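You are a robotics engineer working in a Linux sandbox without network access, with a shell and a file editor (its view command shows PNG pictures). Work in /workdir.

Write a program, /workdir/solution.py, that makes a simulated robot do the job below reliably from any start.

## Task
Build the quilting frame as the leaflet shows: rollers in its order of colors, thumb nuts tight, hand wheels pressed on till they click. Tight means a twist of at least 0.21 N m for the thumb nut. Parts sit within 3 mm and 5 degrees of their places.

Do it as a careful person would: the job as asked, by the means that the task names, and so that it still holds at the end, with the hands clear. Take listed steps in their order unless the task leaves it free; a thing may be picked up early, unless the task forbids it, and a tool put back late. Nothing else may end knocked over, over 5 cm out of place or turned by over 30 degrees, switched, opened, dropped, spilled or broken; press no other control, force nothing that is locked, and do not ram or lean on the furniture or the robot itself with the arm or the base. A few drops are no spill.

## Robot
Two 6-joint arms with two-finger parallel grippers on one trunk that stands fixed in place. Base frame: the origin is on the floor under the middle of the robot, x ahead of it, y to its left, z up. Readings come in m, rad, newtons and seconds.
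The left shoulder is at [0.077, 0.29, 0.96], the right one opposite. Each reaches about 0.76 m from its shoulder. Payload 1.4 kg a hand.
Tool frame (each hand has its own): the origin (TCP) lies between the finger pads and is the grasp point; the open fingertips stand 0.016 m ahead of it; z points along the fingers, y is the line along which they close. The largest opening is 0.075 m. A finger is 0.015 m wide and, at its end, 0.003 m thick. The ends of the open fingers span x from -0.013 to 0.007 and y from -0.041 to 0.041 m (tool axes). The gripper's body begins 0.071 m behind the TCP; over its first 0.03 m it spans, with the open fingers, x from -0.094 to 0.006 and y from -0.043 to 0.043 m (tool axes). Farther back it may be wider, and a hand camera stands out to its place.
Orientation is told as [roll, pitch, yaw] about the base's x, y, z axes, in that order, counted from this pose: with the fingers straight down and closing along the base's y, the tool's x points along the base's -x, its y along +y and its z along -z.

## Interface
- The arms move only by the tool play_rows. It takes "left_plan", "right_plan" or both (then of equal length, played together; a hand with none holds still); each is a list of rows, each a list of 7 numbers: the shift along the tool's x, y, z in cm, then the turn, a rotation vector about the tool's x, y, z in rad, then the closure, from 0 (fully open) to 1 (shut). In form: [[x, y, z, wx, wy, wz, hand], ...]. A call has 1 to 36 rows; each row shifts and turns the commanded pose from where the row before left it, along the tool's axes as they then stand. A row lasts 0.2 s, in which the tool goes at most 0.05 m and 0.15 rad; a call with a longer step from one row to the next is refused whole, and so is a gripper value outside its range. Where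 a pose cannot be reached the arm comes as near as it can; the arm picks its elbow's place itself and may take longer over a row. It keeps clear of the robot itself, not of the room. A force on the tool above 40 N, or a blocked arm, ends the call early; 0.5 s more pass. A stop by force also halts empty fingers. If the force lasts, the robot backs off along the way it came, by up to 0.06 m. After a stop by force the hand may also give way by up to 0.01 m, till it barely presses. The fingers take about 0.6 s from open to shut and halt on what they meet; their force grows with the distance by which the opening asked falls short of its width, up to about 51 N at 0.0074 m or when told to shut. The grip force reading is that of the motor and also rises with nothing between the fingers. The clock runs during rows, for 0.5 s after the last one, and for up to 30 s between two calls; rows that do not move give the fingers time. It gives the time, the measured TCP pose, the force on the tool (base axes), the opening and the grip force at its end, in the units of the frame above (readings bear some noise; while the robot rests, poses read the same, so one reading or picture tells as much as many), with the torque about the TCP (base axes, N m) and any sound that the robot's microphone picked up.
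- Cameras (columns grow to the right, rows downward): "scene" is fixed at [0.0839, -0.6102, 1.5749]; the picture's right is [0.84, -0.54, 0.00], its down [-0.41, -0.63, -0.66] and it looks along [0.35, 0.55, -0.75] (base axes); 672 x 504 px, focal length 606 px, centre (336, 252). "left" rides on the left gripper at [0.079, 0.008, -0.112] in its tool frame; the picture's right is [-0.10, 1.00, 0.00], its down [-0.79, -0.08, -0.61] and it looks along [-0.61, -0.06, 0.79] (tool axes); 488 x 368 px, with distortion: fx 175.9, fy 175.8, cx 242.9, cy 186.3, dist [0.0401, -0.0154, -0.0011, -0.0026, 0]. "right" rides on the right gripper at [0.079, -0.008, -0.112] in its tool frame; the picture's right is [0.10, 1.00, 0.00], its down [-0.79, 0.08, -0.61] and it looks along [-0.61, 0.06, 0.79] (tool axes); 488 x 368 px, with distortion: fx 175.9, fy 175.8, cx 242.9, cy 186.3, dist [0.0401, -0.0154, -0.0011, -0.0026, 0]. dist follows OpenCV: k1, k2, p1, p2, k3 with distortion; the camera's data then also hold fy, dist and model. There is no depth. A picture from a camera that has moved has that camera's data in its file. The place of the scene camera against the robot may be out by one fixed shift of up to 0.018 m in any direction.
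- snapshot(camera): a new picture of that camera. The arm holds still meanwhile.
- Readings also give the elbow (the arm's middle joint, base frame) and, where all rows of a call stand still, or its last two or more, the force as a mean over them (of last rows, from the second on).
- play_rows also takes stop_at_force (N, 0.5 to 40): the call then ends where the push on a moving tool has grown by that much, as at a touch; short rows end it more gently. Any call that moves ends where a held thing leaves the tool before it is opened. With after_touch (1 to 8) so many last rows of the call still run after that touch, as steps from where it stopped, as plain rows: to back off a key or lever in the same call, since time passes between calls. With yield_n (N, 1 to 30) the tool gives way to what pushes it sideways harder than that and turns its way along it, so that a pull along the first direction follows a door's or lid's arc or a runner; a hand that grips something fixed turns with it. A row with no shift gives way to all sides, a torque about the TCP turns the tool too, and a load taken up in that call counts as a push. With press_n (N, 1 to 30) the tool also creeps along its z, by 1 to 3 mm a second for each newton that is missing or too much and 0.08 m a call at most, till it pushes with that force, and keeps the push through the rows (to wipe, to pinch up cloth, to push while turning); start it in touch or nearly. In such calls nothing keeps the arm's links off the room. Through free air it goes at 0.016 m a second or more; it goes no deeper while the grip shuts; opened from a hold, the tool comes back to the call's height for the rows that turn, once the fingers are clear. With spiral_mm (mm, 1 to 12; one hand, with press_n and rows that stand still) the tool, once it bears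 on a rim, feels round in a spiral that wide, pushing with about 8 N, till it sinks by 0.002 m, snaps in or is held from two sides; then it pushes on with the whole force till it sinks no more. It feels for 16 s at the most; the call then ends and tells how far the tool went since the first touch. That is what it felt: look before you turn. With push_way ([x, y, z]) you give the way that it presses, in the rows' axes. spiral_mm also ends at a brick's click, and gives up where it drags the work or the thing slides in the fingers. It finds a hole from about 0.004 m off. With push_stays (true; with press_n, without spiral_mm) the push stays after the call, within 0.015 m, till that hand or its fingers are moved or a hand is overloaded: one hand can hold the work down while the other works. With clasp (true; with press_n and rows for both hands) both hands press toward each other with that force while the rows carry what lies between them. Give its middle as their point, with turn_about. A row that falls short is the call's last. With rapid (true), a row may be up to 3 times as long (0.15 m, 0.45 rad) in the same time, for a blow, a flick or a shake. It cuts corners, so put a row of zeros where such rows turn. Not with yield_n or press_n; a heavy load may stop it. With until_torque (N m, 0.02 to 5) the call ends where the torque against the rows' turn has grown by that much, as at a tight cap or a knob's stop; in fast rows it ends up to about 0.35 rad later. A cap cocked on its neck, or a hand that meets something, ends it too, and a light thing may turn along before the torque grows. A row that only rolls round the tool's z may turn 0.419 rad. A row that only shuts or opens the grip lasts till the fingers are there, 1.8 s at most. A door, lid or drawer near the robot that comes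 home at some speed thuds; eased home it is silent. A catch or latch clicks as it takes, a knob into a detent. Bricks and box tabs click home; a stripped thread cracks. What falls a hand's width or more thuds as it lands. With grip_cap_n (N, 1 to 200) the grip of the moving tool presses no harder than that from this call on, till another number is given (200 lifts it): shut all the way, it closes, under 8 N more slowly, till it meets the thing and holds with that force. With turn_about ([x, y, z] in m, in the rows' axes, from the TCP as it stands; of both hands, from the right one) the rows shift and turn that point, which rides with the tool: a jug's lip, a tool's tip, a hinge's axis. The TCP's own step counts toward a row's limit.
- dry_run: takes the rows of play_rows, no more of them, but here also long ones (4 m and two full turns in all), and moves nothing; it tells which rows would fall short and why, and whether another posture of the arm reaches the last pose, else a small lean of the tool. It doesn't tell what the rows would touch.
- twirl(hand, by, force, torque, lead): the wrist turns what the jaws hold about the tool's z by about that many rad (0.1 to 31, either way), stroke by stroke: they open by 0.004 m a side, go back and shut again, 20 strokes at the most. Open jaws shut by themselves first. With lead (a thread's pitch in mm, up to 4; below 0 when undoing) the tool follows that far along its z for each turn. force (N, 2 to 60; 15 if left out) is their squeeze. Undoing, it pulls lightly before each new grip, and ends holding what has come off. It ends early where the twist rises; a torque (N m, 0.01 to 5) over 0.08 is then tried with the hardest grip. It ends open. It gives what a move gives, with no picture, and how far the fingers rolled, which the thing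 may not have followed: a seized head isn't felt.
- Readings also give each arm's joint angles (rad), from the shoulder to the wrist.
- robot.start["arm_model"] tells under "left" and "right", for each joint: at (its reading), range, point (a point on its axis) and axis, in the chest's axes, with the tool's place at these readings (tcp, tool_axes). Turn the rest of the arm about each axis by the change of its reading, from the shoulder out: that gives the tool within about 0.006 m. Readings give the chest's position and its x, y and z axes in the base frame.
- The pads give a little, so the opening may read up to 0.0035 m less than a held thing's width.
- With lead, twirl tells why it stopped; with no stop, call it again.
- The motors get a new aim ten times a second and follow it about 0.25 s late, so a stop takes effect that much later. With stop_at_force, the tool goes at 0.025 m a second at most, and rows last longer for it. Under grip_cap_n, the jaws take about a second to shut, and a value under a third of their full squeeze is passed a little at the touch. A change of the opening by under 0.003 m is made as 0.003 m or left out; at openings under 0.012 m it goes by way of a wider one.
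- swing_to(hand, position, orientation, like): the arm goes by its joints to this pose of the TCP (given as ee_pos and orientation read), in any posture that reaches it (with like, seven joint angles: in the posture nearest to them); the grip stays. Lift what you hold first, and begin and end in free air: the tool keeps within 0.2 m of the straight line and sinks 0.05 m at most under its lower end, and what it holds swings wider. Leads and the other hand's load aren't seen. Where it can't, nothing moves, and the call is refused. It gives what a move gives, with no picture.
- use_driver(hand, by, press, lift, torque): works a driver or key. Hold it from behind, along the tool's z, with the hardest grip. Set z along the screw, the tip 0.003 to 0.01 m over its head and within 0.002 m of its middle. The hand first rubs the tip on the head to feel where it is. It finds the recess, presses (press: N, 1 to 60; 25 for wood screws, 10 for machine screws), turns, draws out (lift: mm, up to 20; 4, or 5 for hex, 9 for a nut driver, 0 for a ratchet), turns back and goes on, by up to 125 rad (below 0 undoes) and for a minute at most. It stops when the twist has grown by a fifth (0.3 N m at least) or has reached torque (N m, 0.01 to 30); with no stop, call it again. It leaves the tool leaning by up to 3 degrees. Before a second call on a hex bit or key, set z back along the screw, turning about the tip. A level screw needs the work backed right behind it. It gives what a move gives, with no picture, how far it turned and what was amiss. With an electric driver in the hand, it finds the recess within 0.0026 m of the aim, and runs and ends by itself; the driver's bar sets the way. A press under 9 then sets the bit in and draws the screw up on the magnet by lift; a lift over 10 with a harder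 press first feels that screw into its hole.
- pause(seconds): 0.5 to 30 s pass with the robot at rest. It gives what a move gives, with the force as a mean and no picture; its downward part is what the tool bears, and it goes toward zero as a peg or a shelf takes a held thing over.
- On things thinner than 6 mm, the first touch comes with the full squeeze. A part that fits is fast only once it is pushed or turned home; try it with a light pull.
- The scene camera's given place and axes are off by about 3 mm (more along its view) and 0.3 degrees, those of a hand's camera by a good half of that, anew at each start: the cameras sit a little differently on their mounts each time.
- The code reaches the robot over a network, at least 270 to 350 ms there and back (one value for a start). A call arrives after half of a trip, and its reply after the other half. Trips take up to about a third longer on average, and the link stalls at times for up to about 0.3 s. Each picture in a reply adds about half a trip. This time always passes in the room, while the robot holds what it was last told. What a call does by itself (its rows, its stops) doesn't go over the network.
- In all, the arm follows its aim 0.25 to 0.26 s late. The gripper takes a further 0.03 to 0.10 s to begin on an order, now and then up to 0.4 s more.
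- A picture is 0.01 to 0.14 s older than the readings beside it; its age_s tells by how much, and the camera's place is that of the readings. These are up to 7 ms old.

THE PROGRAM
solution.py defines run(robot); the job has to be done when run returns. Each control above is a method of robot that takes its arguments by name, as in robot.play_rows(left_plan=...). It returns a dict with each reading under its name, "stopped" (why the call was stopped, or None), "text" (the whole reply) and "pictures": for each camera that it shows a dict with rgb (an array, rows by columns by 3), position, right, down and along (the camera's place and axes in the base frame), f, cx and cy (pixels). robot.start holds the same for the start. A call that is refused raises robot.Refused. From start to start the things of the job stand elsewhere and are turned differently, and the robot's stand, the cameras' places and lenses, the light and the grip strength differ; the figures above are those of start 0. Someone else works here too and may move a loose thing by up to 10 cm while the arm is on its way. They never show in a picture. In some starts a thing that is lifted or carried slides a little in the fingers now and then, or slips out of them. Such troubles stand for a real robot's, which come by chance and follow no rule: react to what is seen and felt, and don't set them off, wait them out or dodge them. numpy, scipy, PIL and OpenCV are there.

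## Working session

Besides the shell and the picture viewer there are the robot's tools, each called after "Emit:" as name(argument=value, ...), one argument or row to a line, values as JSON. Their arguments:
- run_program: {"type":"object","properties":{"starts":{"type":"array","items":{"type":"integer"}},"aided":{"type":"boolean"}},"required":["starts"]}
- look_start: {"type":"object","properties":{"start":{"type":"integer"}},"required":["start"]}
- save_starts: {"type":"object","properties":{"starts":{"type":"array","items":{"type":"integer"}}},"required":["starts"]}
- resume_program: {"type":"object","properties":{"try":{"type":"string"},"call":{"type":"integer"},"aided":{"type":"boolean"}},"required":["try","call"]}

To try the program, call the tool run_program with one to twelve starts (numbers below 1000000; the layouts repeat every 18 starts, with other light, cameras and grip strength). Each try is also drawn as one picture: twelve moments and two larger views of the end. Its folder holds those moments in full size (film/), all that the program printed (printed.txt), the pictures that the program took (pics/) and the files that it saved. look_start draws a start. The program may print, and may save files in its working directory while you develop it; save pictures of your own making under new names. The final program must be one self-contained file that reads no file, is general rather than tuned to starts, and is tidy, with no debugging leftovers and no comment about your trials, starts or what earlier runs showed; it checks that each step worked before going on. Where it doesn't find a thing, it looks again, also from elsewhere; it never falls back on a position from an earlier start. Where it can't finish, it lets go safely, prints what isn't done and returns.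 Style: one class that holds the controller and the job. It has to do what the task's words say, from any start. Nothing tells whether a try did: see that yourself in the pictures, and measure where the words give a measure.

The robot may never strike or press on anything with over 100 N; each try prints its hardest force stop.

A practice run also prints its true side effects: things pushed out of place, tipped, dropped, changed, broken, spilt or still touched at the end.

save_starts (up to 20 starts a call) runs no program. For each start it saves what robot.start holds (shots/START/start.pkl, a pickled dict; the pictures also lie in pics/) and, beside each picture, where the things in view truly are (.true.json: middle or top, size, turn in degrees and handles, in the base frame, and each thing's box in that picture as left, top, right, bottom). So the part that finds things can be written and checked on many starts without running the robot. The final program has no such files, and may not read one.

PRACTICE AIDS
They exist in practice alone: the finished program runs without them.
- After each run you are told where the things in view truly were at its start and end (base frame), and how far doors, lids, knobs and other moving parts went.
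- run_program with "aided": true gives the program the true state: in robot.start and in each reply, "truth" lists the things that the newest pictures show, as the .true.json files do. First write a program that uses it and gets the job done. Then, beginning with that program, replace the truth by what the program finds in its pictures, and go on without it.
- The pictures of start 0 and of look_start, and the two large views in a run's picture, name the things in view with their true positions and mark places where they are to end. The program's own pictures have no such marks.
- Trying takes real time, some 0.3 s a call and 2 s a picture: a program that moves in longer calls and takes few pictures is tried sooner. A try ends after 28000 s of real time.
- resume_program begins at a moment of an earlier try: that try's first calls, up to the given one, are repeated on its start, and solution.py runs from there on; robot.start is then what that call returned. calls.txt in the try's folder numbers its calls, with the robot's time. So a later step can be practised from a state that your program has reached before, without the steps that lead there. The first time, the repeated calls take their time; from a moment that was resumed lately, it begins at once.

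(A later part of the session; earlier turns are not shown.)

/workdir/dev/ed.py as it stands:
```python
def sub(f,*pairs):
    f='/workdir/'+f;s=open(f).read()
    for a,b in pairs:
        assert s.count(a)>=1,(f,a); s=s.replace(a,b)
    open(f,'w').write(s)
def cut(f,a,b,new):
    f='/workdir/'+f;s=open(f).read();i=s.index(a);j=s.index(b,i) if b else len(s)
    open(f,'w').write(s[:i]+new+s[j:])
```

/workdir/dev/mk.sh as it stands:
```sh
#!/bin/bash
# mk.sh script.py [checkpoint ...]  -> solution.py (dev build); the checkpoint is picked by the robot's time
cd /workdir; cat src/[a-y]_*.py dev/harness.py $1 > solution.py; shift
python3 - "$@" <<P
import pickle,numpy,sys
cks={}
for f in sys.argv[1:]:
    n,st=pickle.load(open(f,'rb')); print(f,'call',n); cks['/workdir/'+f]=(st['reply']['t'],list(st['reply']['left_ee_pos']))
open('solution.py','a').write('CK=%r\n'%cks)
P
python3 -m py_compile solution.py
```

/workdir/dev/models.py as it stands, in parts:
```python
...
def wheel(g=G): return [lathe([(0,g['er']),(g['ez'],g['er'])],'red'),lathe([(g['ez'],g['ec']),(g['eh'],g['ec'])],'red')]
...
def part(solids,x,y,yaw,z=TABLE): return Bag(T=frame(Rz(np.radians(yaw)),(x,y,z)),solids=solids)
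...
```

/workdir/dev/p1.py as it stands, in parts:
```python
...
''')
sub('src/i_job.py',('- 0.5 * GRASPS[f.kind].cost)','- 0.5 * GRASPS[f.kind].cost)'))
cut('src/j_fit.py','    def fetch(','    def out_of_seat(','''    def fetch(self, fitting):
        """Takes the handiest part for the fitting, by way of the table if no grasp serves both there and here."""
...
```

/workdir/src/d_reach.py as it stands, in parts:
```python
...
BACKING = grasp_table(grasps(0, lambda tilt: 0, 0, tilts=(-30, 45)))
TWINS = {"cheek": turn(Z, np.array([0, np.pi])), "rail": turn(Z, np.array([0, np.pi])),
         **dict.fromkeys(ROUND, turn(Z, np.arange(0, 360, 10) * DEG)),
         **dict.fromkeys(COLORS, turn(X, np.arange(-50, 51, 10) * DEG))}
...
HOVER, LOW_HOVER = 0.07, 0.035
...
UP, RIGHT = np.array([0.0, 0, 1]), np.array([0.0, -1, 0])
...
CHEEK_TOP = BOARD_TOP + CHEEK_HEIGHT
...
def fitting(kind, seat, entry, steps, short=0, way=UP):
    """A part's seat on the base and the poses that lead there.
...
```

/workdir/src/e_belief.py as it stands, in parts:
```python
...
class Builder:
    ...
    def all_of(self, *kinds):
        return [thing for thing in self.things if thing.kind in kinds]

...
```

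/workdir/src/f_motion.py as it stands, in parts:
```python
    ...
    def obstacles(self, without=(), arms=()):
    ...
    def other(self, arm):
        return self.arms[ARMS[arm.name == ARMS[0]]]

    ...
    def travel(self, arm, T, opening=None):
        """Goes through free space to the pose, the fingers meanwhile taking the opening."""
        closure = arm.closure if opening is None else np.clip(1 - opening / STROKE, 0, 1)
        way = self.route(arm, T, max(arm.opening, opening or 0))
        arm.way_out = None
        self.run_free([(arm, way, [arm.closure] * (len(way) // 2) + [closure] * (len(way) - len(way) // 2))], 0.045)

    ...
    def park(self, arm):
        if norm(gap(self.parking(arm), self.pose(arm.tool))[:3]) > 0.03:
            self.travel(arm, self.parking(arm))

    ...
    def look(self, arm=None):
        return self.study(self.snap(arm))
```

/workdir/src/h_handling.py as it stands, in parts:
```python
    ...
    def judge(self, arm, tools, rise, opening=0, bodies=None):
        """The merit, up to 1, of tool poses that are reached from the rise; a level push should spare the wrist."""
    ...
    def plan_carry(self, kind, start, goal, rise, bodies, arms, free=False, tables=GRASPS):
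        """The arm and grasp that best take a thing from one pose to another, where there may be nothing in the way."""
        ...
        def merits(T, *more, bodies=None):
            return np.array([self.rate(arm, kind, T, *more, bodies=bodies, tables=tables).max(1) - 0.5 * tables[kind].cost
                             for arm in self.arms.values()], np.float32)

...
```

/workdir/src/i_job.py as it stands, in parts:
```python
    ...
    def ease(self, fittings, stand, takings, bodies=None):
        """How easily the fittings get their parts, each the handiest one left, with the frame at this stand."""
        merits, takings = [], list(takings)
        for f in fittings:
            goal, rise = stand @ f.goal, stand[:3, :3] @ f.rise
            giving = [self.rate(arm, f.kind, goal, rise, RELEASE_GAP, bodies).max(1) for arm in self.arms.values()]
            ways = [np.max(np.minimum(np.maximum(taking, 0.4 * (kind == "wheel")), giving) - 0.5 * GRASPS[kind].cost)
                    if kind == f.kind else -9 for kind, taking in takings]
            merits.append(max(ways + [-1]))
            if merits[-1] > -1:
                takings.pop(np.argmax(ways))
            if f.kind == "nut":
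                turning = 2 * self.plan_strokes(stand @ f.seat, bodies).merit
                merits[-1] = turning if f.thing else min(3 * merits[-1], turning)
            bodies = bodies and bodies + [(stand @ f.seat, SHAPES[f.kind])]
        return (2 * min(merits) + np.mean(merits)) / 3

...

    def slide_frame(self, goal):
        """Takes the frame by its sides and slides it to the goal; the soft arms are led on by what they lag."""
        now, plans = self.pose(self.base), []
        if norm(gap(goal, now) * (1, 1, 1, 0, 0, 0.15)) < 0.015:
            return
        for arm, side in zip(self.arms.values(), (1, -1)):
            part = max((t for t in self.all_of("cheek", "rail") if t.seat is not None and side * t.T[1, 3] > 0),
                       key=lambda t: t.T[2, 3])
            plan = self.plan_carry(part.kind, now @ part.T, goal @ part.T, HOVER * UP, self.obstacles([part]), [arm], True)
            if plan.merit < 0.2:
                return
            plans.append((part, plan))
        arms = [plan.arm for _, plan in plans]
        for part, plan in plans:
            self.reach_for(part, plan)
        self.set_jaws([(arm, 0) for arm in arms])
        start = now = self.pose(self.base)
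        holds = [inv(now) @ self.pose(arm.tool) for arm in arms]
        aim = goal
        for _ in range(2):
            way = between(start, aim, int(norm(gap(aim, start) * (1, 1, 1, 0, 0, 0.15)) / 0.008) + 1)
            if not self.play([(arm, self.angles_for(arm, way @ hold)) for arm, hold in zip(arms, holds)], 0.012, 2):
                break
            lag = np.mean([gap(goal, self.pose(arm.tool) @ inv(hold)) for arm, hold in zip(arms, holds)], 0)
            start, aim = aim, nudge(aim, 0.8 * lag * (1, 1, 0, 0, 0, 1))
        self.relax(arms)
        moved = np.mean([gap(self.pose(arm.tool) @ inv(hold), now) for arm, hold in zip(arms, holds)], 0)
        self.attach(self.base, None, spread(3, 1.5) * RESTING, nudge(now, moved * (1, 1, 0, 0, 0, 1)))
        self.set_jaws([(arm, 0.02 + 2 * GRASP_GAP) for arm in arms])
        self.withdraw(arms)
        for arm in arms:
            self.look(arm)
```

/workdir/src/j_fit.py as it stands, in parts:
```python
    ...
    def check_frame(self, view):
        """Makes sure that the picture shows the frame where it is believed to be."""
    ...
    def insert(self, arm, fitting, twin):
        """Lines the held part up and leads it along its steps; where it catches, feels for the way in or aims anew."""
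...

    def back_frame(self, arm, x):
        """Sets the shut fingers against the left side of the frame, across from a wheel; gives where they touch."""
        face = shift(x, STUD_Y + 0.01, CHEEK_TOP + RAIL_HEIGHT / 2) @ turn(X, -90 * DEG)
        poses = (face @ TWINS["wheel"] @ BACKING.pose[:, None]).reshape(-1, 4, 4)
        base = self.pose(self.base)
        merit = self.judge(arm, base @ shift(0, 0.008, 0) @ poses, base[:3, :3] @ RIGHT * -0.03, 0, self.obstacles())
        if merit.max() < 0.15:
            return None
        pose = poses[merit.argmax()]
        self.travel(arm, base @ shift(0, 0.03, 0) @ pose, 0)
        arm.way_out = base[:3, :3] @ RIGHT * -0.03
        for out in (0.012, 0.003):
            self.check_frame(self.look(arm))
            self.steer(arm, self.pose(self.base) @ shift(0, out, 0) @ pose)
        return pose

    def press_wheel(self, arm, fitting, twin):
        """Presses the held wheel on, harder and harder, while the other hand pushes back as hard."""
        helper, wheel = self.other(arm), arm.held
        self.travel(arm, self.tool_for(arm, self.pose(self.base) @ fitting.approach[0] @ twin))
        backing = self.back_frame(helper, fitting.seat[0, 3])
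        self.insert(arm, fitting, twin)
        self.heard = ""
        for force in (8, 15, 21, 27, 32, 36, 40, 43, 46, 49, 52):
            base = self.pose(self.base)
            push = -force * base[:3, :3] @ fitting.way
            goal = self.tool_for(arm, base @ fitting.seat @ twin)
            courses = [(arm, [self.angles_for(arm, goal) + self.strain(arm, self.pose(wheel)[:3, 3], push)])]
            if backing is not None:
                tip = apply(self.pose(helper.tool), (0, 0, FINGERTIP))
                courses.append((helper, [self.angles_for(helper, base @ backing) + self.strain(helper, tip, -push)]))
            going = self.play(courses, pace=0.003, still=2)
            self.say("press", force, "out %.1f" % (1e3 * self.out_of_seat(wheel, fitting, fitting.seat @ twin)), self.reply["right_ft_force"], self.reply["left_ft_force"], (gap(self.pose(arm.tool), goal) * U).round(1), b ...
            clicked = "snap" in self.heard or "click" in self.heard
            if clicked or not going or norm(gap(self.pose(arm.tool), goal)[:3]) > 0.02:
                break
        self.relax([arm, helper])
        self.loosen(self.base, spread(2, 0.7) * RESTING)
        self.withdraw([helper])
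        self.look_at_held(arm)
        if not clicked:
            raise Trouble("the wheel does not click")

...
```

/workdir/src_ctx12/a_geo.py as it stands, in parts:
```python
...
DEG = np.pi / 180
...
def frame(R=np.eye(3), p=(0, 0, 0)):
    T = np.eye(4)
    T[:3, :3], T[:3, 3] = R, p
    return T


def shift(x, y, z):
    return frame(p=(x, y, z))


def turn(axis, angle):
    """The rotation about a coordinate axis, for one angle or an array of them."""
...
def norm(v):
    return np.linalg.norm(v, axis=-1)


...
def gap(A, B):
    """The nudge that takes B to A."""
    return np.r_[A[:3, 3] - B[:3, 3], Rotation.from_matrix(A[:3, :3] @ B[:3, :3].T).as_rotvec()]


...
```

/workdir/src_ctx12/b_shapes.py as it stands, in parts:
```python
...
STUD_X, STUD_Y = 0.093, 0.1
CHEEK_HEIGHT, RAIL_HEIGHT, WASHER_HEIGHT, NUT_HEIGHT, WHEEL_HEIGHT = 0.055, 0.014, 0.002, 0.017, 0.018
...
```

```bash
cd /workdir && cat > /tmp/e1.py <<'EOF'
import sys; sys.path.insert(0,'dev')
from ed import *
cut('src/j_fit.py','    def back_frame(self, arm, x):','        self.travel(arm, base @ shift(0, 0.03, 0) @ pose, 0)','''    def plan_backing(self, arm, base, fitting, bodies):
        """The best merit and pose on the frame for shut fingers that press on its left side, across from a wheel."""
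        face = shift(fitting.seat[0, 3], STUD_Y + 0.01, CHEEK_TOP + RAIL_HEIGHT / 2) @ turn(X, -90 * DEG)
        poses = (face @ TWINS["wheel"] @ BACKING.pose[:, None]).reshape(-1, 4, 4)
        merit = self.judge(arm, base @ shift(0, 0.008, 0) @ poses, base[:3, :3] @ RIGHT * -0.03, 0, bodies)
        return merit.max(), poses[merit.argmax()]

    def back_frame(self, arm, fitting):
        """Sets the hand against the frame as a backing, if it gets there; gives its pose on the frame."""
        base = self.pose(self.base)
        merit, pose = self.plan_backing(arm, base, fitting, self.obstacles())
        if merit < 0.15:
            return None
''')
sub('src/j_fit.py',('self.back_frame(helper, fitting.seat[0, 3])','self.back_frame(helper, fitting)'))
sub('src/i_job.py',('''            bodies = bodies and bodies + [(stand @ f.seat''','''            if f.kind == "wheel":
                merits[-1] = min(merits[-1], self.plan_backing(self.arms["left"], stand, f, bodies)[0])
            bodies = bodies and bodies + [(stand @ f.seat'''))
cut('src/i_job.py','    def slide_frame(self, goal):','        for part, plan in plans:\n            self.reach_for','''    def plan_slide(self, goal):
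        """The parts and grasps by which to slide the frame: a hand on each side, or else one on the side that goes farther."""
        now = self.pose(self.base)
        sides = [max((t for t in self.all_of("cheek", "rail") if t.seat is not None and side * t.T[1, 3] > 0),
                     key=lambda t: t.T[2, 3]) for side in (1, -1)]
        farther = max(sides, key=lambda part: norm(gap(goal @ part.T, now @ part.T)[:3]))
        for holds in (zip(sides, self.arms.values()), [(farther, *self.arms.values())]):
            plans = [(part, self.plan_carry(part.kind, now @ part.T, goal @ part.T, HOVER * UP, self.obstacles([part]), arms, True))
                     for part, *arms in holds]
            if all(plan.merit > 0.2 for _, plan in plans):
                return plans
        return []

    def slide_frame(self, goal):
        """Takes the frame by its sides and slides it to the goal; the soft arms are led on by what they lag."""
        plans = self.plan_slide(goal)
        if not plans or norm(gap(goal, self.pose(self.base)) * (1, 1, 1, 0, 0, 0.15)) < 0.015:
            return
        arms = [plan.arm for _, plan in plans]
        if len(arms) == 1:
            self.park(self.other(arms[0]))
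''')
sub('src/i_job.py',('''        for arm in arms:
            self.look(arm)''','''        for arm in arms:
            self.check_frame(self.look(arm))'''))
EOF
python3 /tmp/e1.py; dev/dall.sh x83 028_start57 | grep -v "^   ch\|ra:\|nu:"
```

```text
runs/x83/ck_survey.pkl calls 485 t 1398 cpu 54
   SL(0.55,-0.02,-3 m0.97) or:r0.98/0 wh:r0.97/14 bl:r0.98/10 
   SL(0.52,-0.04,18 m0.35) wh:r0.69/35 back+ wh:r0.64/40 back+ wh:r0.59/45 back+ [The quilting frame is built.]
runs/028_start57/ck_survey.pkl calls 584 t 1689 cpu 66
   SL(0.53,-0.03,-24 m0.67) or:l0.92/20 wh:l0.90/20 bl:l0.88/20 
   SL(0.56,0.01,1 m0.40) wh:r0.54/45 back+ wh:l0.85/35 S(0.45,-0.19) wh:r0.87/20 back+ wh:l0.85/35 S(0.45,-0.19) wh:r0.81/25 back+ [The quilting frame is built.]
```

```bash
cd /workdir && cat dev/x0.py && dev/mk.sh dev/x0.py && python3 -c "import ast;ast.parse(open('solution.py').read())" && python3 -m pyflakes solution.py 2>&1 | head
```

```text
def script(b): b.build()
python3.13: No module named pyflakes
```

Emit:
run_program(
  starts=[84,85,86,87,88,89,90,93,94,95,96,101],
  aided=true,
)

```text
start 84: the program ran to its end; ended at 2726 s after 1096 calls; force stops 0; side effects: none; picture: runs/030_start84/film.png
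truly, at the start (base frame, m): frame base middle [0.56, 0.002, 0.792], turned -89.0 degrees; side cheek middle [0.501, -0.181, 0.767], turned -82.0 degrees; cap rail middle [0.569, -0.305, 0.747], turned -88.0 degrees; side cheek middle [0.533, -0.244, 0.767], turned -94.0 degrees; cap rail middle [0.606, -0.349, 0.747], turned -91.0 degrees; orange roller middle [0.55, 0.175, 0.76], turned -93.0 degrees; white roller middle [0.555, 0.279, 0.76], turned -93.0 degrees; blue roller middle [0.552, 0.227, 0.76], turned -93.0 degrees; washer middle [0.439, 0.413, 0.756], turned 25.0 degrees; washer middle [0.488, 0.436, 0.756], turned 25.0 degrees; washer middle [0.537, 0.458, 0.756], turned 25.0 degrees; washer middle [0.586, 0.481, 0.756], turned 25.0 degrees; hand wheel middle [0.467, 0.347, 0.749], turned -1.0 degrees; hand wheel middle [0.55, 0.346, 0.749], turned -21.0 degrees; hand wheel middle [0.657, 0.352, 0.749], turned 8.0 degrees; thumb nut middle [0.448, -0.363, 0.748], turned -36.0 degrees
truly, at the end (base frame, m): frame base middle [0.561, 0.003, 0.792], turned -90.0 degrees; side cheek middle [0.562, -0.097, 0.785], turned -90.0 degrees; cap rail middle [0.56, 0.102, 0.82], turned -90.0 degrees; side cheek middle [0.561, 0.104, 0.785], turned -90.0 degrees; cap rail middle [0.56, -0.097, 0.82], turned -90.0 degrees; orange roller middle [0.504, -0.004, 0.806], turned 0.0 degrees; white roller middle [0.562, -0.003, 0.806], turned -180.0 degrees; blue roller middle [0.619, -0.003, 0.806], turned 0.0 degrees; washer middle [0.654, 0.102, 0.828], turned -14.0 degrees; washer middle [0.468, 0.103, 0.828], turned -24.0 degrees; hand wheel middle [0.467, 0.347, 0.749], turned -1.0 degrees; hand wheel middle [0.603, 0.37, 0.749], turned -20.0 degrees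; hand wheel middle [0.407, 0.066, 0.749], turned -43.0 degrees; thumb nut middle [0.468, -0.097, 0.837], turned 10.0 degrees; thumb nut middle [0.654, 0.102, 0.837], turned -98.0 degrees; thumb nut middle [0.654, -0.098, 0.837], turned 14.0 degrees
The nut catches on its way in.
Mishap: the wheel is no longer in its place.
Mishap: the fingers do not get down beside the wheel.
Mishap: the fingers do not get down beside the wheel.
Mishap: the fingers do not get down beside the wheel.
Mishap: the fingers do not get down beside the wheel.
Mishap: the fingers do not get down beside the wheel.
Mishap: the fingers do not get down beside the wheel.
Giving up: the fingers do not get down beside the wheel.
Not done: wheel, wheel, wheel.

start 85: the program ran to its end; ended at 2890 s after 1211 calls; force stops 0; side effects: none; picture: runs/030_start85/film.png
truly, at the start (base frame, m): frame base middle [0.534, -0.014, 0.792], turned -95.0 degrees; side cheek middle [0.545, -0.179, 0.767], turned -89.0 degrees; cap rail middle [0.58, -0.316, 0.747], turned -91.0 degrees; side cheek middle [0.504, -0.24, 0.767], turned -87.0 degrees; cap rail middle [0.519, -0.367, 0.747], turned -92.0 degrees; orange roller middle [0.558, 0.177, 0.76], turned -93.0 degrees; white roller middle [0.564, 0.28, 0.76], turned -93.0 degrees; blue roller middle [0.561, 0.229, 0.76], turned -93.0 degrees; washer middle [0.446, 0.46, 0.756], turned -15.0 degrees; washer middle [0.499, 0.446, 0.756], turned -15.0 degrees; washer middle [0.551, 0.432, 0.756], turned -15.0 degrees; washer middle [0.603, 0.419, 0.756], turned -15.0 degrees; hand wheel middle [0.447, 0.352, 0.749], turned -23.0 degrees; hand wheel middle [0.564, 0.35, 0.749], turned 5.0 degrees; hand wheel middle [0.674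, 0.352, 0.749], turned 15.0 degrees; thumb nut middle [0.422, -0.42, 0.748], turned -18.0 degrees
truly, at the end (base frame, m): frame base middle [0.534, -0.013, 0.792], turned -95.0 degrees; side cheek middle [0.526, -0.112, 0.785], turned -95.0 degrees; cap rail middle [0.524, -0.113, 0.82], turned -95.0 degrees; side cheek middle [0.542, 0.086, 0.785], turned -95.0 degrees; cap rail middle [0.541, 0.086, 0.82], turned -95.0 degrees; orange roller middle [0.476, -0.015, 0.806], turned -5.0 degrees; white roller middle [0.534, -0.02, 0.806], turned 175.0 degrees; blue roller middle [0.591, -0.025, 0.806], turned -5.0 degrees; washer middle [0.433, -0.105, 0.828], turned -178.0 degrees; washer middle [0.634, 0.078, 0.828], turned -87.0 degrees; washer middle [0.618, -0.121, 0.828], turned -60.0 degrees; washer middle [0.45, 0.093, 0.828], turned -45.0 degrees; hand wheel middle [0.467, -0.128, 0.806], turned 175.0 degrees; hand wheel middle [0.582, -0.138, 0.806], turned -5.0 degrees; hand wheel middle [0.524, -0.133, 0.806], turned -4.0 degrees; thumb nut middle [0.618, -0.121, 0.837], turned 14.0 degrees
The washer catches on its way in.
The washer catches on its way in.
The wheel catches on its way in.
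The quilting frame is built.

start 86: the program ran to its end; ended at 3276 s after 1336 calls; force stops 0; side effects: none; picture: runs/030_start86/film.png
truly, at the start (base frame, m): frame base middle [0.56, -0.015, 0.792], turned -90.0 degrees; side cheek middle [0.539, -0.2, 0.767], turned -85.0 degrees; cap rail middle [0.515, -0.29, 0.747], turned -89.0 degrees; side cheek middle [0.56, -0.246, 0.767], turned -90.0 degrees; cap rail middle [0.581, -0.333, 0.747], turned -89.0 degrees; orange roller middle [0.552, 0.169, 0.76], turned -86.0 degrees; white roller middle [0.545, 0.273, 0.76], turned -86.0 degrees; blue roller middle [0.548, 0.221, 0.76], turned -86.0 degrees; washer middle [0.48, 0.458, 0.756], turned -13.0 degrees; washer middle [0.532, 0.446, 0.756], turned -13.0 degrees; washer middle [0.585, 0.433, 0.756], turned -13.0 degrees; washer middle [0.637, 0.421, 0.756], turned -13.0 degrees; hand wheel middle [0.446, 0.348, 0.749], turned 7.0 degrees; hand wheel middle [0.498, 0.352, 0.749], turned -6.0 degrees; hand wheel middle [0.62, 0.352, 0.749], turned 25.0 degrees; thumb nut middle [0.421, -0.397, 0.748], turned -10.0 degrees
truly, at the end (base frame, m): frame base middle [0.56, -0.017, 0.792], turned -91.0 degrees; side cheek middle [0.563, 0.082, 0.785], turned 89.0 degrees; cap rail middle [0.561, 0.082, 0.82], turned -91.0 degrees; side cheek middle [0.56, -0.116, 0.785], turned -91.0 degrees; cap rail middle [0.558, -0.118, 0.82], turned -91.0 degrees; orange roller middle [0.503, -0.023, 0.806], turned -1.0 degrees; white roller middle [0.561, -0.024, 0.806], turned 179.0 degrees; blue roller middle [0.619, -0.025, 0.806], turned -1.0 degrees; washer middle [0.469, 0.084, 0.828], turned -44.0 degrees; washer middle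 [0.467, -0.117, 0.828], turned -23.0 degrees; hand wheel middle [0.501, -0.137, 0.806], turned 179.0 degrees; hand wheel middle [0.617, -0.138, 0.806], turned 179.0 degrees; hand wheel middle [0.56, -0.138, 0.806], turned -1.0 degrees; thumb nut middle [0.466, -0.116, 0.837], turned 20.0 degrees; thumb nut middle [0.652, -0.118, 0.837], turned -18.0 degrees; thumb nut middle [0.655, 0.082, 0.837], turned 42.0 degrees
The washer catches on its way in.
The washer catches on its way in.
The washer catches on its way in.
The washer catches on its way in.
Mishap: the washer does not go in.
The washer catches on its way in.
The wheel catches on its way in.
The quilting frame is built.

start 87: the program ran to its end; ended at 443 s after 172 calls; force stops 0; side effects: none; picture: runs/030_start87/film.png
truly, at the start (base frame, m): frame base middle [0.559, -0.008, 0.792], turned -88.0 degrees; side cheek middle [0.546, -0.185, 0.767], turned -97.0 degrees; cap rail middle [0.536, -0.314, 0.747], turned -86.0 degrees; side cheek middle [0.527, -0.262, 0.767], turned -89.0 degrees; cap rail middle [0.56, -0.358, 0.747], turned -90.0 degrees; orange roller middle [0.563, 0.167, 0.76], turned -90.0 degrees; white roller middle [0.563, 0.271, 0.76], turned -90.0 degrees; blue roller middle [0.563, 0.219, 0.76], turned -90.0 degrees; washer middle [0.479, 0.406, 0.756], turned 37.0 degrees; washer middle [0.522, 0.439, 0.756], turned 37.0 degrees; washer middle [0.565, 0.472, 0.756], turned 37.0 degrees; washer middle [0.608, 0.505, 0.756], turned 37.0 degrees; hand wheel middle [0.428, 0.328, 0.749], turned -10.0 degrees; hand wheel middle [0.546, 0.336, 0.749], turned -1.0 degrees; hand wheel middle [0.657, 0.337, 0.749], turned 22.0 degrees; thumb nut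 middle [0.456, -0.43, 0.748], turned -1.0 degrees
truly, at the end (base frame, m): frame base middle [0.519, -0.027, 0.792], turned -107.0 degrees; side cheek middle [0.55, 0.069, 0.785], turned -108.0 degrees; cap rail middle [0.536, -0.314, 0.747], turned -86.0 degrees; side cheek middle [0.489, -0.122, 0.785], turned -108.0 degrees; cap rail middle [0.56, -0.358, 0.747], turned -90.0 degrees; orange roller middle [0.463, -0.016, 0.806], turned -18.0 degrees; white roller middle [0.518, -0.033, 0.806], turned -18.0 degrees; blue roller middle [0.563, 0.218, 0.76], turned -90.0 degrees; washer middle [0.522, 0.439, 0.756], turned 37.0 degrees; washer middle [0.565, 0.472, 0.756], turned 37.0 degrees; washer middle [0.608, 0.505, 0.756], turned 37.0 degrees; hand wheel middle [0.428, 0.328, 0.749], turned -10.0 degrees; hand wheel middle [0.546, 0.336, 0.749], turned -1.0 degrees; hand wheel middle [0.657, 0.337, 0.749], turned 22.0 degrees; thumb nut middle [0.456, -0.43, 0.748], turned -1.0 degrees; thumb nut middle [0.54, -0.4, 0.748], turned 3.0 degrees
Mishap: the blue lies where no hand can take it.
Mishap: the blue lies where no hand can take it.
Mishap: the blue lies where no hand can take it.
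Mishap: the blue lies where no hand can take it.
Mishap: the blue lies where no hand can take it.
Mishap: the blue lies where no hand can take it.
Mishap: the blue lies where no hand can take it.
Giving up: the blue lies where no hand can take it.
Not done: blue, rail, rail, washer, washer, washer, washer, nut, nut, nut, nut, wheel, wheel, wheel.

start 88: the program ran to its end; ended at 3773 s after 1540 calls; force stops 1, the hardest at 40 N; side effects: none; picture: runs/030_start88/film.png
truly, at the start (base frame, m): frame base middle [0.556, -0.01, 0.792], turned -91.0 degrees; side cheek middle [0.543, -0.182, 0.767], turned -88.0 degrees; cap rail middle [0.555, -0.309, 0.747], turned -92.0 degrees; side cheek middle [0.566, -0.244, 0.767], turned -81.0 degrees; cap rail middle [0.55, -0.359, 0.747], turned -88.0 degrees; orange roller middle [0.572, 0.174, 0.76], turned -92.0 degrees; white roller middle [0.576, 0.278, 0.76], turned -92.0 degrees; blue roller middle [0.574, 0.226, 0.76], turned -92.0 degrees; washer middle [0.445, 0.455, 0.756], turned -12.0 degrees; washer middle [0.497, 0.444, 0.756], turned -12.0 degrees; washer middle [0.55, 0.432, 0.756], turned -12.0 degrees; washer middle [0.603, 0.421, 0.756], turned -12.0 degrees; hand wheel middle [0.416, 0.324, 0.749], turned -2.0 degrees; hand wheel middle [0.556, 0.35, 0.749], turned -28.0 degrees; hand wheel middle [0.65, 0.357, 0.749], turned -32.0 degrees; thumb nut middle [0.44, -0.421, 0.748], turned -17.0 degrees
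truly, at the end (base frame, m): frame base middle [0.557, 0.009, 0.792], turned -91.0 degrees; side cheek middle [0.56, 0.11, 0.785], turned -91.0 degrees; cap rail middle [0.558, 0.11, 0.82], turned -91.0 degrees; side cheek middle [0.555, -0.09, 0.785], turned -91.0 degrees; cap rail middle [0.554, -0.091, 0.82], turned -91.0 degrees; orange roller middle [0.5, 0.004, 0.806], turned -1.0 degrees; white roller middle [0.557, 0.004, 0.806], turned 178.0 degrees; blue roller middle [0.615, 0.001, 0.806], turned 179.0 degrees; washer middle [0.467, 0.11, 0.828], turned -42.0 degrees; hand wheel middle [0.416, 0.324, 0.749], turned -2.0 degrees; hand wheel middle [0.612, -0.113, 0.806], turned 178.0 degrees; hand wheel middle [0.559, -0.179, 0.749], turned -87.0 degrees; thumb nut middle [0.462, -0.089, 0.837], turned 20.0 degrees; thumb nut middle [0.648, -0.093, 0.837], turned 15.0 degrees; thumb nut middle [0.652, 0.107, 0.837], turned 35.0 degrees; thumb nut middle [0.466, 0.111, 0.837], turned -2.0 degrees
The rail catches on its way in.
Mishap: an arm did not get through: stopped in row 6 (right hand): the held thing left the tool; the commanded pose is now the measured one.
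The washer catches on its way in.
The washer catches on its way in.
The washer catches on its way in.
The nut catches on its way in.
The wheel catches on its way in.
Mishap: the fingers do not get down beside the wheel.
Mishap: the wheel does not click.
Mishap: the wheel does not click.
Mishap: the wheel does not click.
Mishap: the wheel does not click.
Mishap: the wheel does not click.
Mishap: the wheel does not click.
Giving up: the wheel does not click.
Not done: wheel, wheel.

start 89: the program ran to its end; ended at 2814 s after 1187 calls; force stops 0; side effects: none; picture: runs/030_start89/film.png
truly, at the start (base frame, m): frame base middle [0.551, -0.014, 0.792], turned -94.0 degrees; side cheek middle [0.529, -0.198, 0.767], turned -95.0 degrees; cap rail middle [0.539, -0.298, 0.747], turned -93.0 degrees; side cheek middle [0.56, -0.252, 0.767], turned -89.0 degrees; cap rail middle [0.527, -0.372, 0.747], turned -91.0 degrees; orange roller middle [0.575, 0.17, 0.76], turned -88.0 degrees; white roller middle [0.572, 0.274, 0.76], turned -88.0 degrees; blue roller middle [0.573, 0.222, 0.76], turned -88.0 degrees; washer middle [0.41, 0.436, 0.756], turned -1.0 degrees; washer middle [0.464, 0.435, 0.756], turned -1.0 degrees; washer middle [0.518, 0.434, 0.756], turned -1.0 degrees; washer middle [0.572, 0.433, 0.756], turned -1.0 degrees; hand wheel middle [0.411, 0.314, 0.749], turned 24.0 degrees; hand wheel middle [0.525, 0.337, 0.749], turned -15.0 degrees; hand wheel middle [0.646, 0.374, 0.749], turned -14.0 degrees; thumb nut middle [0.47, -0.425, 0.748], turned 5.0 degrees
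truly, at the end (base frame, m): frame base middle [0.552, -0.013, 0.792], turned -94.0 degrees; side cheek middle [0.559, 0.086, 0.785], turned -94.0 degrees; cap rail middle [0.544, -0.113, 0.82], turned -94.0 degrees; side cheek middle [0.546, -0.112, 0.785], turned -94.0 degrees; cap rail middle [0.559, 0.087, 0.82], turned -94.0 degrees; orange roller middle [0.494, -0.016, 0.806], turned -4.0 degrees; white roller middle [0.552, -0.019, 0.806], turned 176.0 degrees; blue roller middle [0.61, -0.023, 0.806], turned -4.0 degrees; washer middle [0.453, -0.107, 0.828], turned -145.0 degrees; washer middle [0.468, 0.093, 0.828], turned -37.0 degrees; hand wheel middle [0.544, -0.133, 0.806], turned 177.0 degrees; hand wheel middle [0.602, -0.137, 0.806], turned 176.0 degrees; hand wheel middle [0.487, -0.129, 0.806], turned 176.0 degrees; thumb nut middle [0.652, 0.08, 0.837], turned 45.0 degrees; thumb nut middle [0.638, -0.12, 0.837], turned -10.0 degrees; thumb nut middle [0.467, 0.093, 0.837], turned 40.0 degrees
The washer catches on its way in.
The wheel catches on its way in.
The wheel catches on its way in.
The quilting frame is built.

start 90: the program ran to its end; ended at 1804 s after 716 calls; force stops 0; side effects: none; picture: runs/030_start90/film.png
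truly, at the start (base frame, m): frame base middle [0.548, -0.017, 0.792], turned -86.0 degrees; side cheek middle [0.537, -0.19, 0.767], turned -87.0 degrees; cap rail middle [0.533, -0.309, 0.747], turned -87.0 degrees; side cheek middle [0.545, -0.259, 0.767], turned -86.0 degrees; cap rail middle [0.507, -0.365, 0.747], turned -95.0 degrees; orange roller middle [0.551, 0.154, 0.76], turned -89.0 degrees; white roller middle [0.551, 0.258, 0.76], turned -89.0 degrees; blue roller middle [0.551, 0.206, 0.76], turned -89.0 degrees; washer middle [0.492, 0.433, 0.756], turned -6.0 degrees; washer middle [0.546, 0.427, 0.756], turned -6.0 degrees; washer middle [0.6, 0.421, 0.756], turned -6.0 degrees; washer middle [0.653, 0.415, 0.756], turned -6.0 degrees; hand wheel middle [0.418, 0.333, 0.749], turned 0.0 degrees; hand wheel middle [0.572, 0.337, 0.749], turned 7.0 degrees; hand wheel middle [0.691, 0.352, 0.749], turned 23.0 degrees; thumb nut middle [0.481, -0.429, 0.748], turned -30.0 degrees
truly, at the end (base frame, m): frame base middle [0.482, -0.015, 0.792], turned -90.0 degrees; side cheek middle [0.481, 0.086, 0.785], turned -90.0 degrees; cap rail middle [0.483, -0.114, 0.82], turned -90.0 degrees; side cheek middle [0.483, -0.114, 0.785], turned -90.0 degrees; cap rail middle [0.48, 0.086, 0.82], turned -89.0 degrees; orange roller middle [0.424, -0.021, 0.806], turned 1.0 degrees; white roller middle [0.482, -0.02, 0.806], turned -179.0 degrees; blue roller middle [0.54, -0.02, 0.806], turned 1.0 degrees; washer middle [0.573, 0.085, 0.828], turned -65.0 degrees; washer middle [0.575, -0.115, 0.828], turned -60.0 degrees; washer middle [0.388, 0.085, 0.828], turned 5.0 degrees; hand wheel middle [0.418, 0.333, 0.749], turned 0.0 degrees; hand wheel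 middle [0.572, 0.337, 0.749], turned 7.0 degrees; hand wheel middle [0.691, 0.352, 0.749], turned 23.0 degrees; thumb nut middle [0.481, -0.429, 0.748], turned -30.0 degrees; thumb nut middle [0.538, -0.421, 0.748], turned -2.0 degrees
The washer catches on its way in.
The washer catches on its way in.
The washer catches on its way in.
The washer catches on its way in.
Mishap: the washer does not go in.
Mishap: the washer is no longer in its place.
Mishap: the washer is no longer in its place.
Mishap: no washer is to be found.
Mishap: an arm did not get through: stopped in row 27 (left hand): the held thing left the tool; the commanded pose is now the measured one.
Mishap: the washer lies where no hand can take it.
Mishap: the washer lies where no hand can take it.
Mishap: the washer lies where no hand can take it.
Giving up: the washer lies where no hand can take it.
Not done: washer, nut, nut, nut, nut, wheel, wheel, wheel.

start 93: the program ran to its end; ended at 3379 s after 1417 calls; force stops 0; side effects: none; picture: runs/030_start93/film.png
truly, at the start (base frame, m): frame base middle [0.549, 0.003, 0.792], turned -91.0 degrees; side cheek middle [0.494, -0.178, 0.767], turned -97.0 degrees; cap rail middle [0.554, -0.317, 0.747], turned -89.0 degrees; side cheek middle [0.513, -0.233, 0.767], turned -94.0 degrees; cap rail middle [0.571, -0.368, 0.747], turned -86.0 degrees; orange roller middle [0.587, 0.177, 0.76], turned -92.0 degrees; white roller middle [0.591, 0.281, 0.76], turned -92.0 degrees; blue roller middle [0.589, 0.229, 0.76], turned -92.0 degrees; washer middle [0.444, 0.427, 0.756], turned 11.0 degrees; washer middle [0.497, 0.437, 0.756], turned 11.0 degrees; washer middle [0.55, 0.448, 0.756], turned 11.0 degrees;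 washer middle [0.603, 0.459, 0.756], turned 11.0 degrees; hand wheel middle [0.425, 0.254, 0.749], turned 28.0 degrees; hand wheel middle [0.493, 0.347, 0.749], turned 21.0 degrees; hand wheel middle [0.665, 0.365, 0.749], turned 20.0 degrees; thumb nut middle [0.399, -0.421, 0.748], turned 13.0 degrees
truly, at the end (base frame, m): frame base middle [0.545, 0.03, 0.792], turned -85.0 degrees; side cheek middle [0.535, 0.13, 0.785], turned -85.0 degrees; cap rail middle [0.534, 0.129, 0.82], turned -84.0 degrees; side cheek middle [0.554, -0.069, 0.785], turned -85.0 degrees; cap rail middle [0.553, -0.071, 0.82], turned -85.0 degrees; orange roller middle [0.488, 0.018, 0.806], turned 6.0 degrees; white roller middle [0.545, 0.023, 0.806], turned -174.0 degrees; blue roller middle [0.603, 0.028, 0.806], turned 5.0 degrees; washer middle [0.462, -0.078, 0.828], turned -29.0 degrees; hand wheel middle [0.558, -0.192, 0.749], turned -57.0 degrees; hand wheel middle [0.493, 0.347, 0.749], turned 21.0 degrees; hand wheel middle [0.665, 0.365, 0.749], turned 20.0 degrees; thumb nut middle [0.647, -0.061, 0.837], turned 50.0 degrees; thumb nut middle [0.443, 0.121, 0.837], turned 78.0 degrees; thumb nut middle [0.461, -0.079, 0.837], turned 51.0 degrees; thumb nut middle [0.628, 0.138, 0.837], turned 38.0 degrees
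The nut catches on its way in.
Mishap: the wheel does not click.
Mishap: the wheel does not click.
Mishap: the wheel does not click.
The wheel catches on its way in.
Mishap: the wheel does not click.
Mishap: the wheel does not click.
Mishap: the wheel does not click.
Mishap: the wheel does not click.
Giving up: the wheel does not click.
Not done: wheel, wheel, wheel.

start 94: the program ran to its end; ended at 1257 s after 561 calls; force stops 0; side effects: none; picture: runs/030_start94/film.png
truly, at the start (base frame, m): frame base middle [0.537, -0.014, 0.792], turned -97.0 degrees; side cheek middle [0.56, -0.19, 0.767], turned -90.0 degrees; cap rail middle [0.514, -0.3, 0.747], turned -99.0 degrees; side cheek middle [0.519, -0.236, 0.767], turned -90.0 degrees; cap rail middle [0.547, -0.361, 0.747], turned -86.0 degrees; orange roller middle [0.563, 0.167, 0.76], turned -90.0 degrees; white roller middle [0.563, 0.271, 0.76], turned -90.0 degrees; blue roller middle [0.563, 0.219, 0.76], turned -90.0 degrees; washer middle [0.485, 0.463, 0.756], turned -15.0 degrees; washer middle [0.537, 0.448, 0.756], turned -15.0 degrees; washer middle [0.589, 0.434, 0.756], turned -15.0 degrees; washer middle [0.641, 0.42, 0.756], turned -15.0 degrees; hand wheel middle [0.418, 0.356, 0.749], turned 4.0 degrees; hand wheel middle [0.524, 0.345, 0.749], turned 2.0 degrees; hand wheel middle [0.654, 0.346, 0.749], turned -7.0 degrees; thumb nut middle [0.441, -0.421, 0.748], turned 8.0 degrees
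truly, at the end (base frame, m): frame base middle [0.497, -0.034, 0.792], turned -100.0 degrees; side cheek middle [0.514, 0.064, 0.785], turned -100.0 degrees; cap rail middle [0.479, -0.133, 0.82], turned -100.0 degrees; side cheek middle [0.48, -0.132, 0.785], turned -100.0 degrees; cap rail middle [0.514, 0.065, 0.82], turned -100.0 degrees; orange roller middle [0.439, -0.03, 0.806], turned -10.0 degrees; white roller middle [0.496, -0.04, 0.806], turned -10.0 degrees; blue roller middle [0.553, -0.05, 0.806], turned -10.0 degrees; washer middle [0.606, 0.048, 0.828], turned -90.0 degrees; washer middle [0.569, 0.46, 0.746], turned 2.0 degrees; washer middle [0.57, -0.15, 0.828], turned -52.0 degrees; washer middle [0.423, 0.081, 0.828], turned -53.0 degrees; hand wheel middle [0.418, 0.356, 0.749], turned 4.0 degrees; hand wheel middle [0.524, 0.345, 0.749], turned 2.0 degrees; hand wheel middle [0.654, 0.346, 0.749], turned -7.0 degrees; thumb nut middle [0.441, -0.421, 0.748], turned 8.0 degrees
The rail catches on its way in.
Mishap: the fingers shut to 0.0000 m on the washer.
Mishap: the washer is no longer in its place.
The washer catches on its way in.
Mishap: no washer is to be found.
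Mishap: the fingers shut to 0.0000 m on the washer.
Mishap: the fingers shut to 0.0000 m on the washer.
Mishap: the fingers shut to 0.0000 m on the washer.
Mishap: the fingers shut to 0.0000 m on the washer.
Mishap: the fingers shut to 0.0000 m on the washer.
Mishap: the fingers shut to 0.0000 m on the washer.
Giving up: the fingers shut to 0.0000 m on the washer.
Not done: washer, nut, nut, nut, nut, wheel, wheel, wheel.

start 95: the program ran to its end; ended at 3180 s after 1316 calls; force stops 1, the hardest at 40 N; side effects: none; picture: runs/030_start95/film.png
truly, at the start (base frame, m): frame base middle [0.555, -0.01, 0.792], turned -89.0 degrees; side cheek middle [0.505, -0.174, 0.767], turned -91.0 degrees; cap rail middle [0.485, -0.292, 0.747], turned -82.0 degrees; side cheek middle [0.557, -0.227, 0.767], turned -97.0 degrees; cap rail middle [0.589, -0.362, 0.747], turned -97.0 degrees; orange roller middle [0.523, 0.174, 0.76], turned -87.0 degrees; white roller middle [0.518, 0.278, 0.76], turned -87.0 degrees; blue roller middle [0.52, 0.226, 0.76], turned -87.0 degrees; washer middle [0.513, 0.403, 0.756], turned 7.0 degrees; washer middle [0.567, 0.409, 0.756], turned 7.0 degrees; washer middle [0.621, 0.416, 0.756], turned 7.0 degrees; washer middle [0.674, 0.422, 0.756], turned 7.0 degrees; hand wheel middle [0.451, 0.374, 0.749], turned 12.0 degrees; hand wheel middle [0.532, 0.343, 0.749], turned -10.0 degrees; hand wheel middle [0.706, 0.32, 0.749], turned 15.0 degrees; thumb nut middle [0.409, -0.393, 0.748], turned -7.0 degrees
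truly, at the end (base frame, m): frame base middle [0.556, 0.003, 0.792], turned -87.0 degrees; side cheek middle [0.561, -0.096, 0.785], turned -87.0 degrees; cap rail middle [0.56, -0.097, 0.82], turned -87.0 degrees; side cheek middle [0.552, 0.104, 0.785], turned -87.0 degrees; cap rail middle [0.551, 0.103, 0.82], turned -87.0 degrees; orange roller middle [0.499, -0.006, 0.806], turned 3.0 degrees; white roller middle [0.557, -0.003, 0.806], turned 3.0 degrees; blue roller middle [0.615, 0.0, 0.806], turned 2.0 degrees; washer middle [0.458, 0.098, 0.828], turned -21.0 degrees; washer middle [0.468, -0.101, 0.828], turned -11.0 degrees; hand wheel middle [0.562, -0.116, 0.806], turned 3.0 degrees; hand wheel middle [0.504, -0.12, 0.806], turned -177.0 degrees; hand wheel middle [0.62, -0.114, 0.806], turned -178.0 degrees; thumb nut middle [0.654, -0.092, 0.837], turned 18.0 degrees; thumb nut middle [0.468, -0.101, 0.837], turned 22.0 degrees; thumb nut middle [0.459, 0.099, 0.837], turned 14.0 degrees
Mishap: an arm did not get through: stopped in row 6 (right hand): the held thing left the tool; the commanded pose is now the measured one.
The wheel catches on its way in.
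Mishap: the wheel does not click.
Mishap: an arm did not get through: stopped in row 9 (right hand): the held thing left the tool; the commanded pose is now the measured one.
The wheel catches on its way in.
The wheel catches on its way in.
The quilting frame is built.

start 96: the program ran to its end; ended at 2537 s after 1082 calls; force stops 0; side effects: none; picture: runs/030_start96/film.png
truly, at the start (base frame, m): frame base middle [0.539, -0.027, 0.792], turned -95.0 degrees; side cheek middle [0.51, -0.189, 0.767], turned -89.0 degrees; cap rail middle [0.573, -0.314, 0.747], turned -90.0 degrees; side cheek middle [0.509, -0.252, 0.767], turned -82.0 degrees; cap rail middle [0.576, -0.355, 0.747], turned -91.0 degrees; orange roller middle [0.573, 0.173, 0.76], turned -92.0 degrees; white roller middle [0.577, 0.277, 0.76], turned -92.0 degrees; blue roller middle [0.575, 0.225, 0.76], turned -92.0 degrees; washer middle [0.446, 0.404, 0.756], turned 12.0 degrees; washer middle [0.498, 0.416, 0.756], turned 12.0 degrees; washer middle [0.551, 0.428, 0.756], turned 12.0 degrees; washer middle [0.604, 0.439, 0.756], turned 12.0 degrees; hand wheel middle [0.465, 0.34, 0.749], turned -3.0 degrees; hand wheel middle [0.545, 0.336, 0.749], turned -3.0 degrees; hand wheel middle [0.759, 0.214, 0.749], turned 10.0 degrees; thumb nut middle [0.42, -0.359, 0.748], turned 23.0 degrees
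truly, at the end (base frame, m): frame base middle [0.496, -0.006, 0.792], turned -82.0 degrees; side cheek middle [0.483, 0.094, 0.785], turned -82.0 degrees; cap rail middle [0.482, 0.093, 0.82], turned -82.0 degrees; side cheek middle [0.51, -0.104, 0.785], turned -83.0 degrees; cap rail middle [0.51, -0.105, 0.82], turned -82.0 degrees; orange roller middle [0.441, -0.02, 0.806], turned 8.0 degrees; white roller middle [0.497, -0.012, 0.806], turned -172.0 degrees; blue roller middle [0.555, -0.005, 0.806], turned 8.0 degrees; washer middle [0.575, 0.105, 0.828], turned -6.0 degrees; washer middle [0.418, -0.117, 0.828], turned 0.0 degrees; washer middle [0.391, 0.08, 0.828], turned -9.0 degrees; hand wheel middle [0.465, 0.34, 0.749], turned -3.0 degrees; hand wheel middle [0.545, 0.336, 0.749], turned -3.0 degrees; hand wheel middle [0.759, 0.214, 0.749], turned 10.0 degrees; thumb nut middle [0.602, -0.092, 0.837], turned 32.0 degrees; thumb nut middle [0.575, 0.106, 0.837], turned 5.0 degrees
The washer catches on its way in.
The washer catches on its way in.
The washer catches on its way in.
The washer catches on its way in.
Mishap: the washer does not go in.
The washer catches on its way in.
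Mishap: the nut is no longer in its place.
Mishap: the nut is no longer in its place.
Mishap: the nut lies where no hand can take it.
Mishap: the nut lies where no hand can take it.
Mishap: the nut lies where no hand can take it.
Mishap: the nut lies where no hand can take it.
Mishap: the nut lies where no hand can take it.
Mishap: the nut lies where no hand can take it.
Giving up: the nut lies where no hand can take it.
Not done: nut, wheel, wheel, wheel.

start 101: the program ran to its end; ended at 949 s after 451 calls; force stops 0; side effects: none; picture: runs/030_start101/film.png
truly, at the start (base frame, m): frame base middle [0.379, -0.393, 0.792], turned -138.0 degrees; side cheek middle [0.269, -0.525, 0.767], turned -136.0 degrees; cap rail middle [0.157, -0.585, 0.747], turned -132.0 degrees; side cheek middle [0.197, -0.536, 0.767], turned -143.0 degrees; cap rail middle [0.088, -0.604, 0.747], turned -135.0 degrees; orange roller middle [0.504, -0.259, 0.76], turned -137.0 degrees; white roller middle [0.58, -0.187, 0.76], turned -137.0 degrees; blue roller middle [0.542, -0.223, 0.76], turned -137.0 degrees; washer middle [0.606, 0.021, 0.756], turned -42.0 degrees; washer middle [0.646, -0.015, 0.756], turned -42.0 degrees; washer middle [0.686, -0.052, 0.756], turned -42.0 degrees; washer middle [0.726, -0.088, 0.756], turned -42.0 degrees; hand wheel middle [0.572, -0.079, 0.749], turned -73.0 degrees; hand wheel middle [0.751, -0.231, 0.749], turned -11.0 degrees; hand wheel middle [0.706, -0.29, 0.749], turned -73.0 degrees; thumb nut middle [0.024, -0.612, 0.748], turned -22.0 degrees
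truly, at the end (base frame, m): frame base middle [0.379, -0.393, 0.792], turned -138.0 degrees; side cheek middle [0.455, -0.326, 0.785], turned -138.0 degrees; cap rail middle [0.305, -0.461, 0.82], turned -138.0 degrees; side cheek middle [0.306, -0.46, 0.785], turned -138.0 degrees; cap rail middle [0.454, -0.325, 0.82], turned -138.0 degrees; orange roller middle [0.336, -0.355, 0.806], turned -48.0 degrees; white roller middle [0.377, -0.397, 0.806], turned -48.0 degrees; blue roller middle [0.414, -0.441, 0.806], turned -48.0 degrees; washer middle [0.615, 0.031, 0.746], turned -37.0 degrees; washer middle [0.367, -0.529, 0.828], turned -85.0 degrees; washer middle [0.515, -0.396, 0.828], turned -55.0 degrees; washer middle [0.39, -0.257, 0.828], turned -35.0 degrees; hand wheel middle [0.572, -0.079, 0.749], turned -73.0 degrees; hand wheel middle [0.751, -0.231, 0.749], turned -11.0 degrees; hand wheel middle [0.706, -0.29, 0.749], turned -73.0 degrees; thumb nut middle [0.024, -0.612, 0.748], turned -22.0 degrees
Mishap: the washer is no longer in its place.
Mishap: the fingers shut to 0.0000 m on the washer.
Mishap: the washer is no longer in its place.
Mishap: the fingers shut to 0.0000 m on the washer.
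Mishap: the fingers shut to 0.0000 m on the washer.
Mishap: the fingers shut to 0.0000 m on the washer.
Mishap: the fingers shut to 0.0000 m on the washer.
Giving up: the fingers shut to 0.0000 m on the washer.
Not done: washer, nut, nut, nut, nut, wheel, wheel, wheel.
```

```bash
cd /workdir; cat dev/f.sh dev/lg.sh; for s in 84 85 86 88 89 90 93 94 95 96 101; do echo "== $s"; grep -A0 "TAKE washer\|washer catches\|SEATED washer\|PRINT Mishap.*washer" runs/030_start$s/log.txt | sed -e 's/.*TAKE washer \[\(.*\)\] \(left\|right\) merit \([0-9.]*\) \[\(.*\)\] w 22 tilt/T(\4)/' -e 's/.*catches.*/c/' -e 's/.*SEATED.*/S|/' -e 's/PRINT Mishap: /M:/' | tr -s ' ' | tr '\n' ' ' | cut -c1-420; echo; done
```

```text
#!/bin/bash
# f.sh RUN pattern after [nth] [width]: compact log from the nth match of pattern on
n=$(grep -nE "$2" /workdir/runs/$1/log.txt | sed -n ${4:-1}p | cut -d: -f1); b=${6:-0}
sed -n "$((n-b)),$((n+$3))p" /workdir/runs/$1/log.txt | sed -E 's/ jump \[[^]]*\].*(held moved)/ \1/; s/ t=[0-9]+ w=[0-9]+//; s/ +/ /g' | cut -c1-${5:-150}
#!/bin/bash
# lg.sh RUN [from] [count]: compact log
sed -E 's/ jump \[[^]]*\].*(held moved)/ \1/; s/ t=[0-9]+ w=[0-9]+//; s/ +/ /g' /workdir/runs/$1/log.txt | grep -v 'jump' | awk -v a=${2:-0} '{n=$1; gsub(/[^0-9]/,"",n); if ($1=="!!") n=$2; if (n=="" || n+0>=a) print}' | cut -c1-${4:-210} | head -${3:-100}
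== 84
T(-5.5 0. 10.526) 30 -- S| -- T(-8.426 0. 8.071) 50 -- S| -- T(-3.762 0. 11.337) 20 -- S| -- T(-4.649 0. 10.969) 25 -- S| 

== 85
T(-8.596 0. 17.647) 50 -- S| -- T(-8.596 0. 17.647) 50 -- c -- c -- S| -- T(-4.649 0. 10.969) 25 -- S| -- T(-3.67 0. 19.356) 30 -- S| 

== 86
T(-6.114 0. 18.756) 40 -- S| -- T(-9.792 0. 16.911) 55 -- c -- c -- c -- c M:the washer does not go in. -- T(-9.792 0. 16.911) 54 -- c -- S| -- T(-3.762 0. 11.337) 20 -- S| -- T(-5.5 0. 10.526) 30 -- S| 

== 88
T(-6.114 0. 18.756) 40 -- c -- c -- c -- S| -- T(-9.792 0. 16.911) 55 -- S| -- T(-2.847 0. 11.625) 15 -- S| -- T(-3.67 0. 19.356) 30 -- S| 

== 89
T(-6.114 0. 18.756) 40 -- S| -- T(-9.792 0. 16.911) 55 -- c -- S| -- T(-3.762 0. 11.337) 20 -- S| -- T(-3.67 0. 19.356) 30 -- S| 

== 90
T(-3.67 0. 19.356) 30 -- S| -- T(-9.792 0. 16.911) 55 -- S| -- T(-4.649 0. 10.969) 25 -- c -- c -- c -- c M:the washer does not go in. -- T(-0.959 0. 11.958) 3 -- S| -- T(-6.309 0. 10.011) 35 -- M:the washer is no longer in its place. -- T(-6.114 0. 18.756) 41 -- M:the washer is no longer in its place. -- M:no washer is to be found. -- T(-6.114 0. 18.756) 44 -- M:the washer lies where no hand can take it. -- M:the wa

== 93
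T(-5.5 0. 10.526) 30 -- S| -- T(-7.778 0. 8.778) 45 -- S| -- T(-2.847 0. 11.625) 15 -- S| -- T(-6.309 0. 10.011) 35 -- S| 

== 94
T(-8.596 0. 17.647) 50 -- M:the fingers shut to 0.0000 m on the washer. -- T(-8.596 0. 17.647) 50 -- M:the washer is no longer in its place. -- T(-9.792 0. 16.911) 55 -- S| -- T(-9.011 0. 7.309) 55 -- c -- S| -- T(-6.309 0. 10.011) 35 -- S| -- M:no washer is to be found. -- T(-3.67 0. 19.356) 28 -- M:the fingers shut to 0.0000 m on the washer. -- T(-3.67 0. 19.356) 28 -- M:the fingers shut to 0.0000 m on the washer. 

== 95
T(-5.5 0. 10.526) 30 -- S| -- T(-8.596 0. 17.647) 50 -- S| -- T(-3.762 0. 11.337) 20 -- S| -- T(-7.071 0. 9.426) 40 -- S| 

== 96
T(-6.309 0. 10.011) 35 -- S| -- T(-9.792 0. 16.911) 55 -- c -- c -- c -- c M:the washer does not go in. -- T(-9.792 0. 16.911) 58 -- c -- S| -- T(-4.649 0. 10.969) 25 -- S| -- T(-4.649 0. 10.969) 25 -- S| 

== 101
T(-9.792 0. 16.911) 55 -- S| -- T(-8.596 0. 17.647) 50 -- S| -- T(-9.792 0. 16.911) 55 -- S| -- T(-9.792 0. 16.911) 55 -- M:the washer is no longer in its place. -- T(-8.596 0. 17.647) 44 -- M:the fingers shut to 0.0000 m on the washer. -- T(-8.596 0. 17.647) 44 -- M:the washer is no longer in its place. -- T(-9.792 0. 16.911) 49 -- M:the fingers shut to 0.0000 m on the washer. -- T(-8.596 0. 17.647) 43 -- M:the fing
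```

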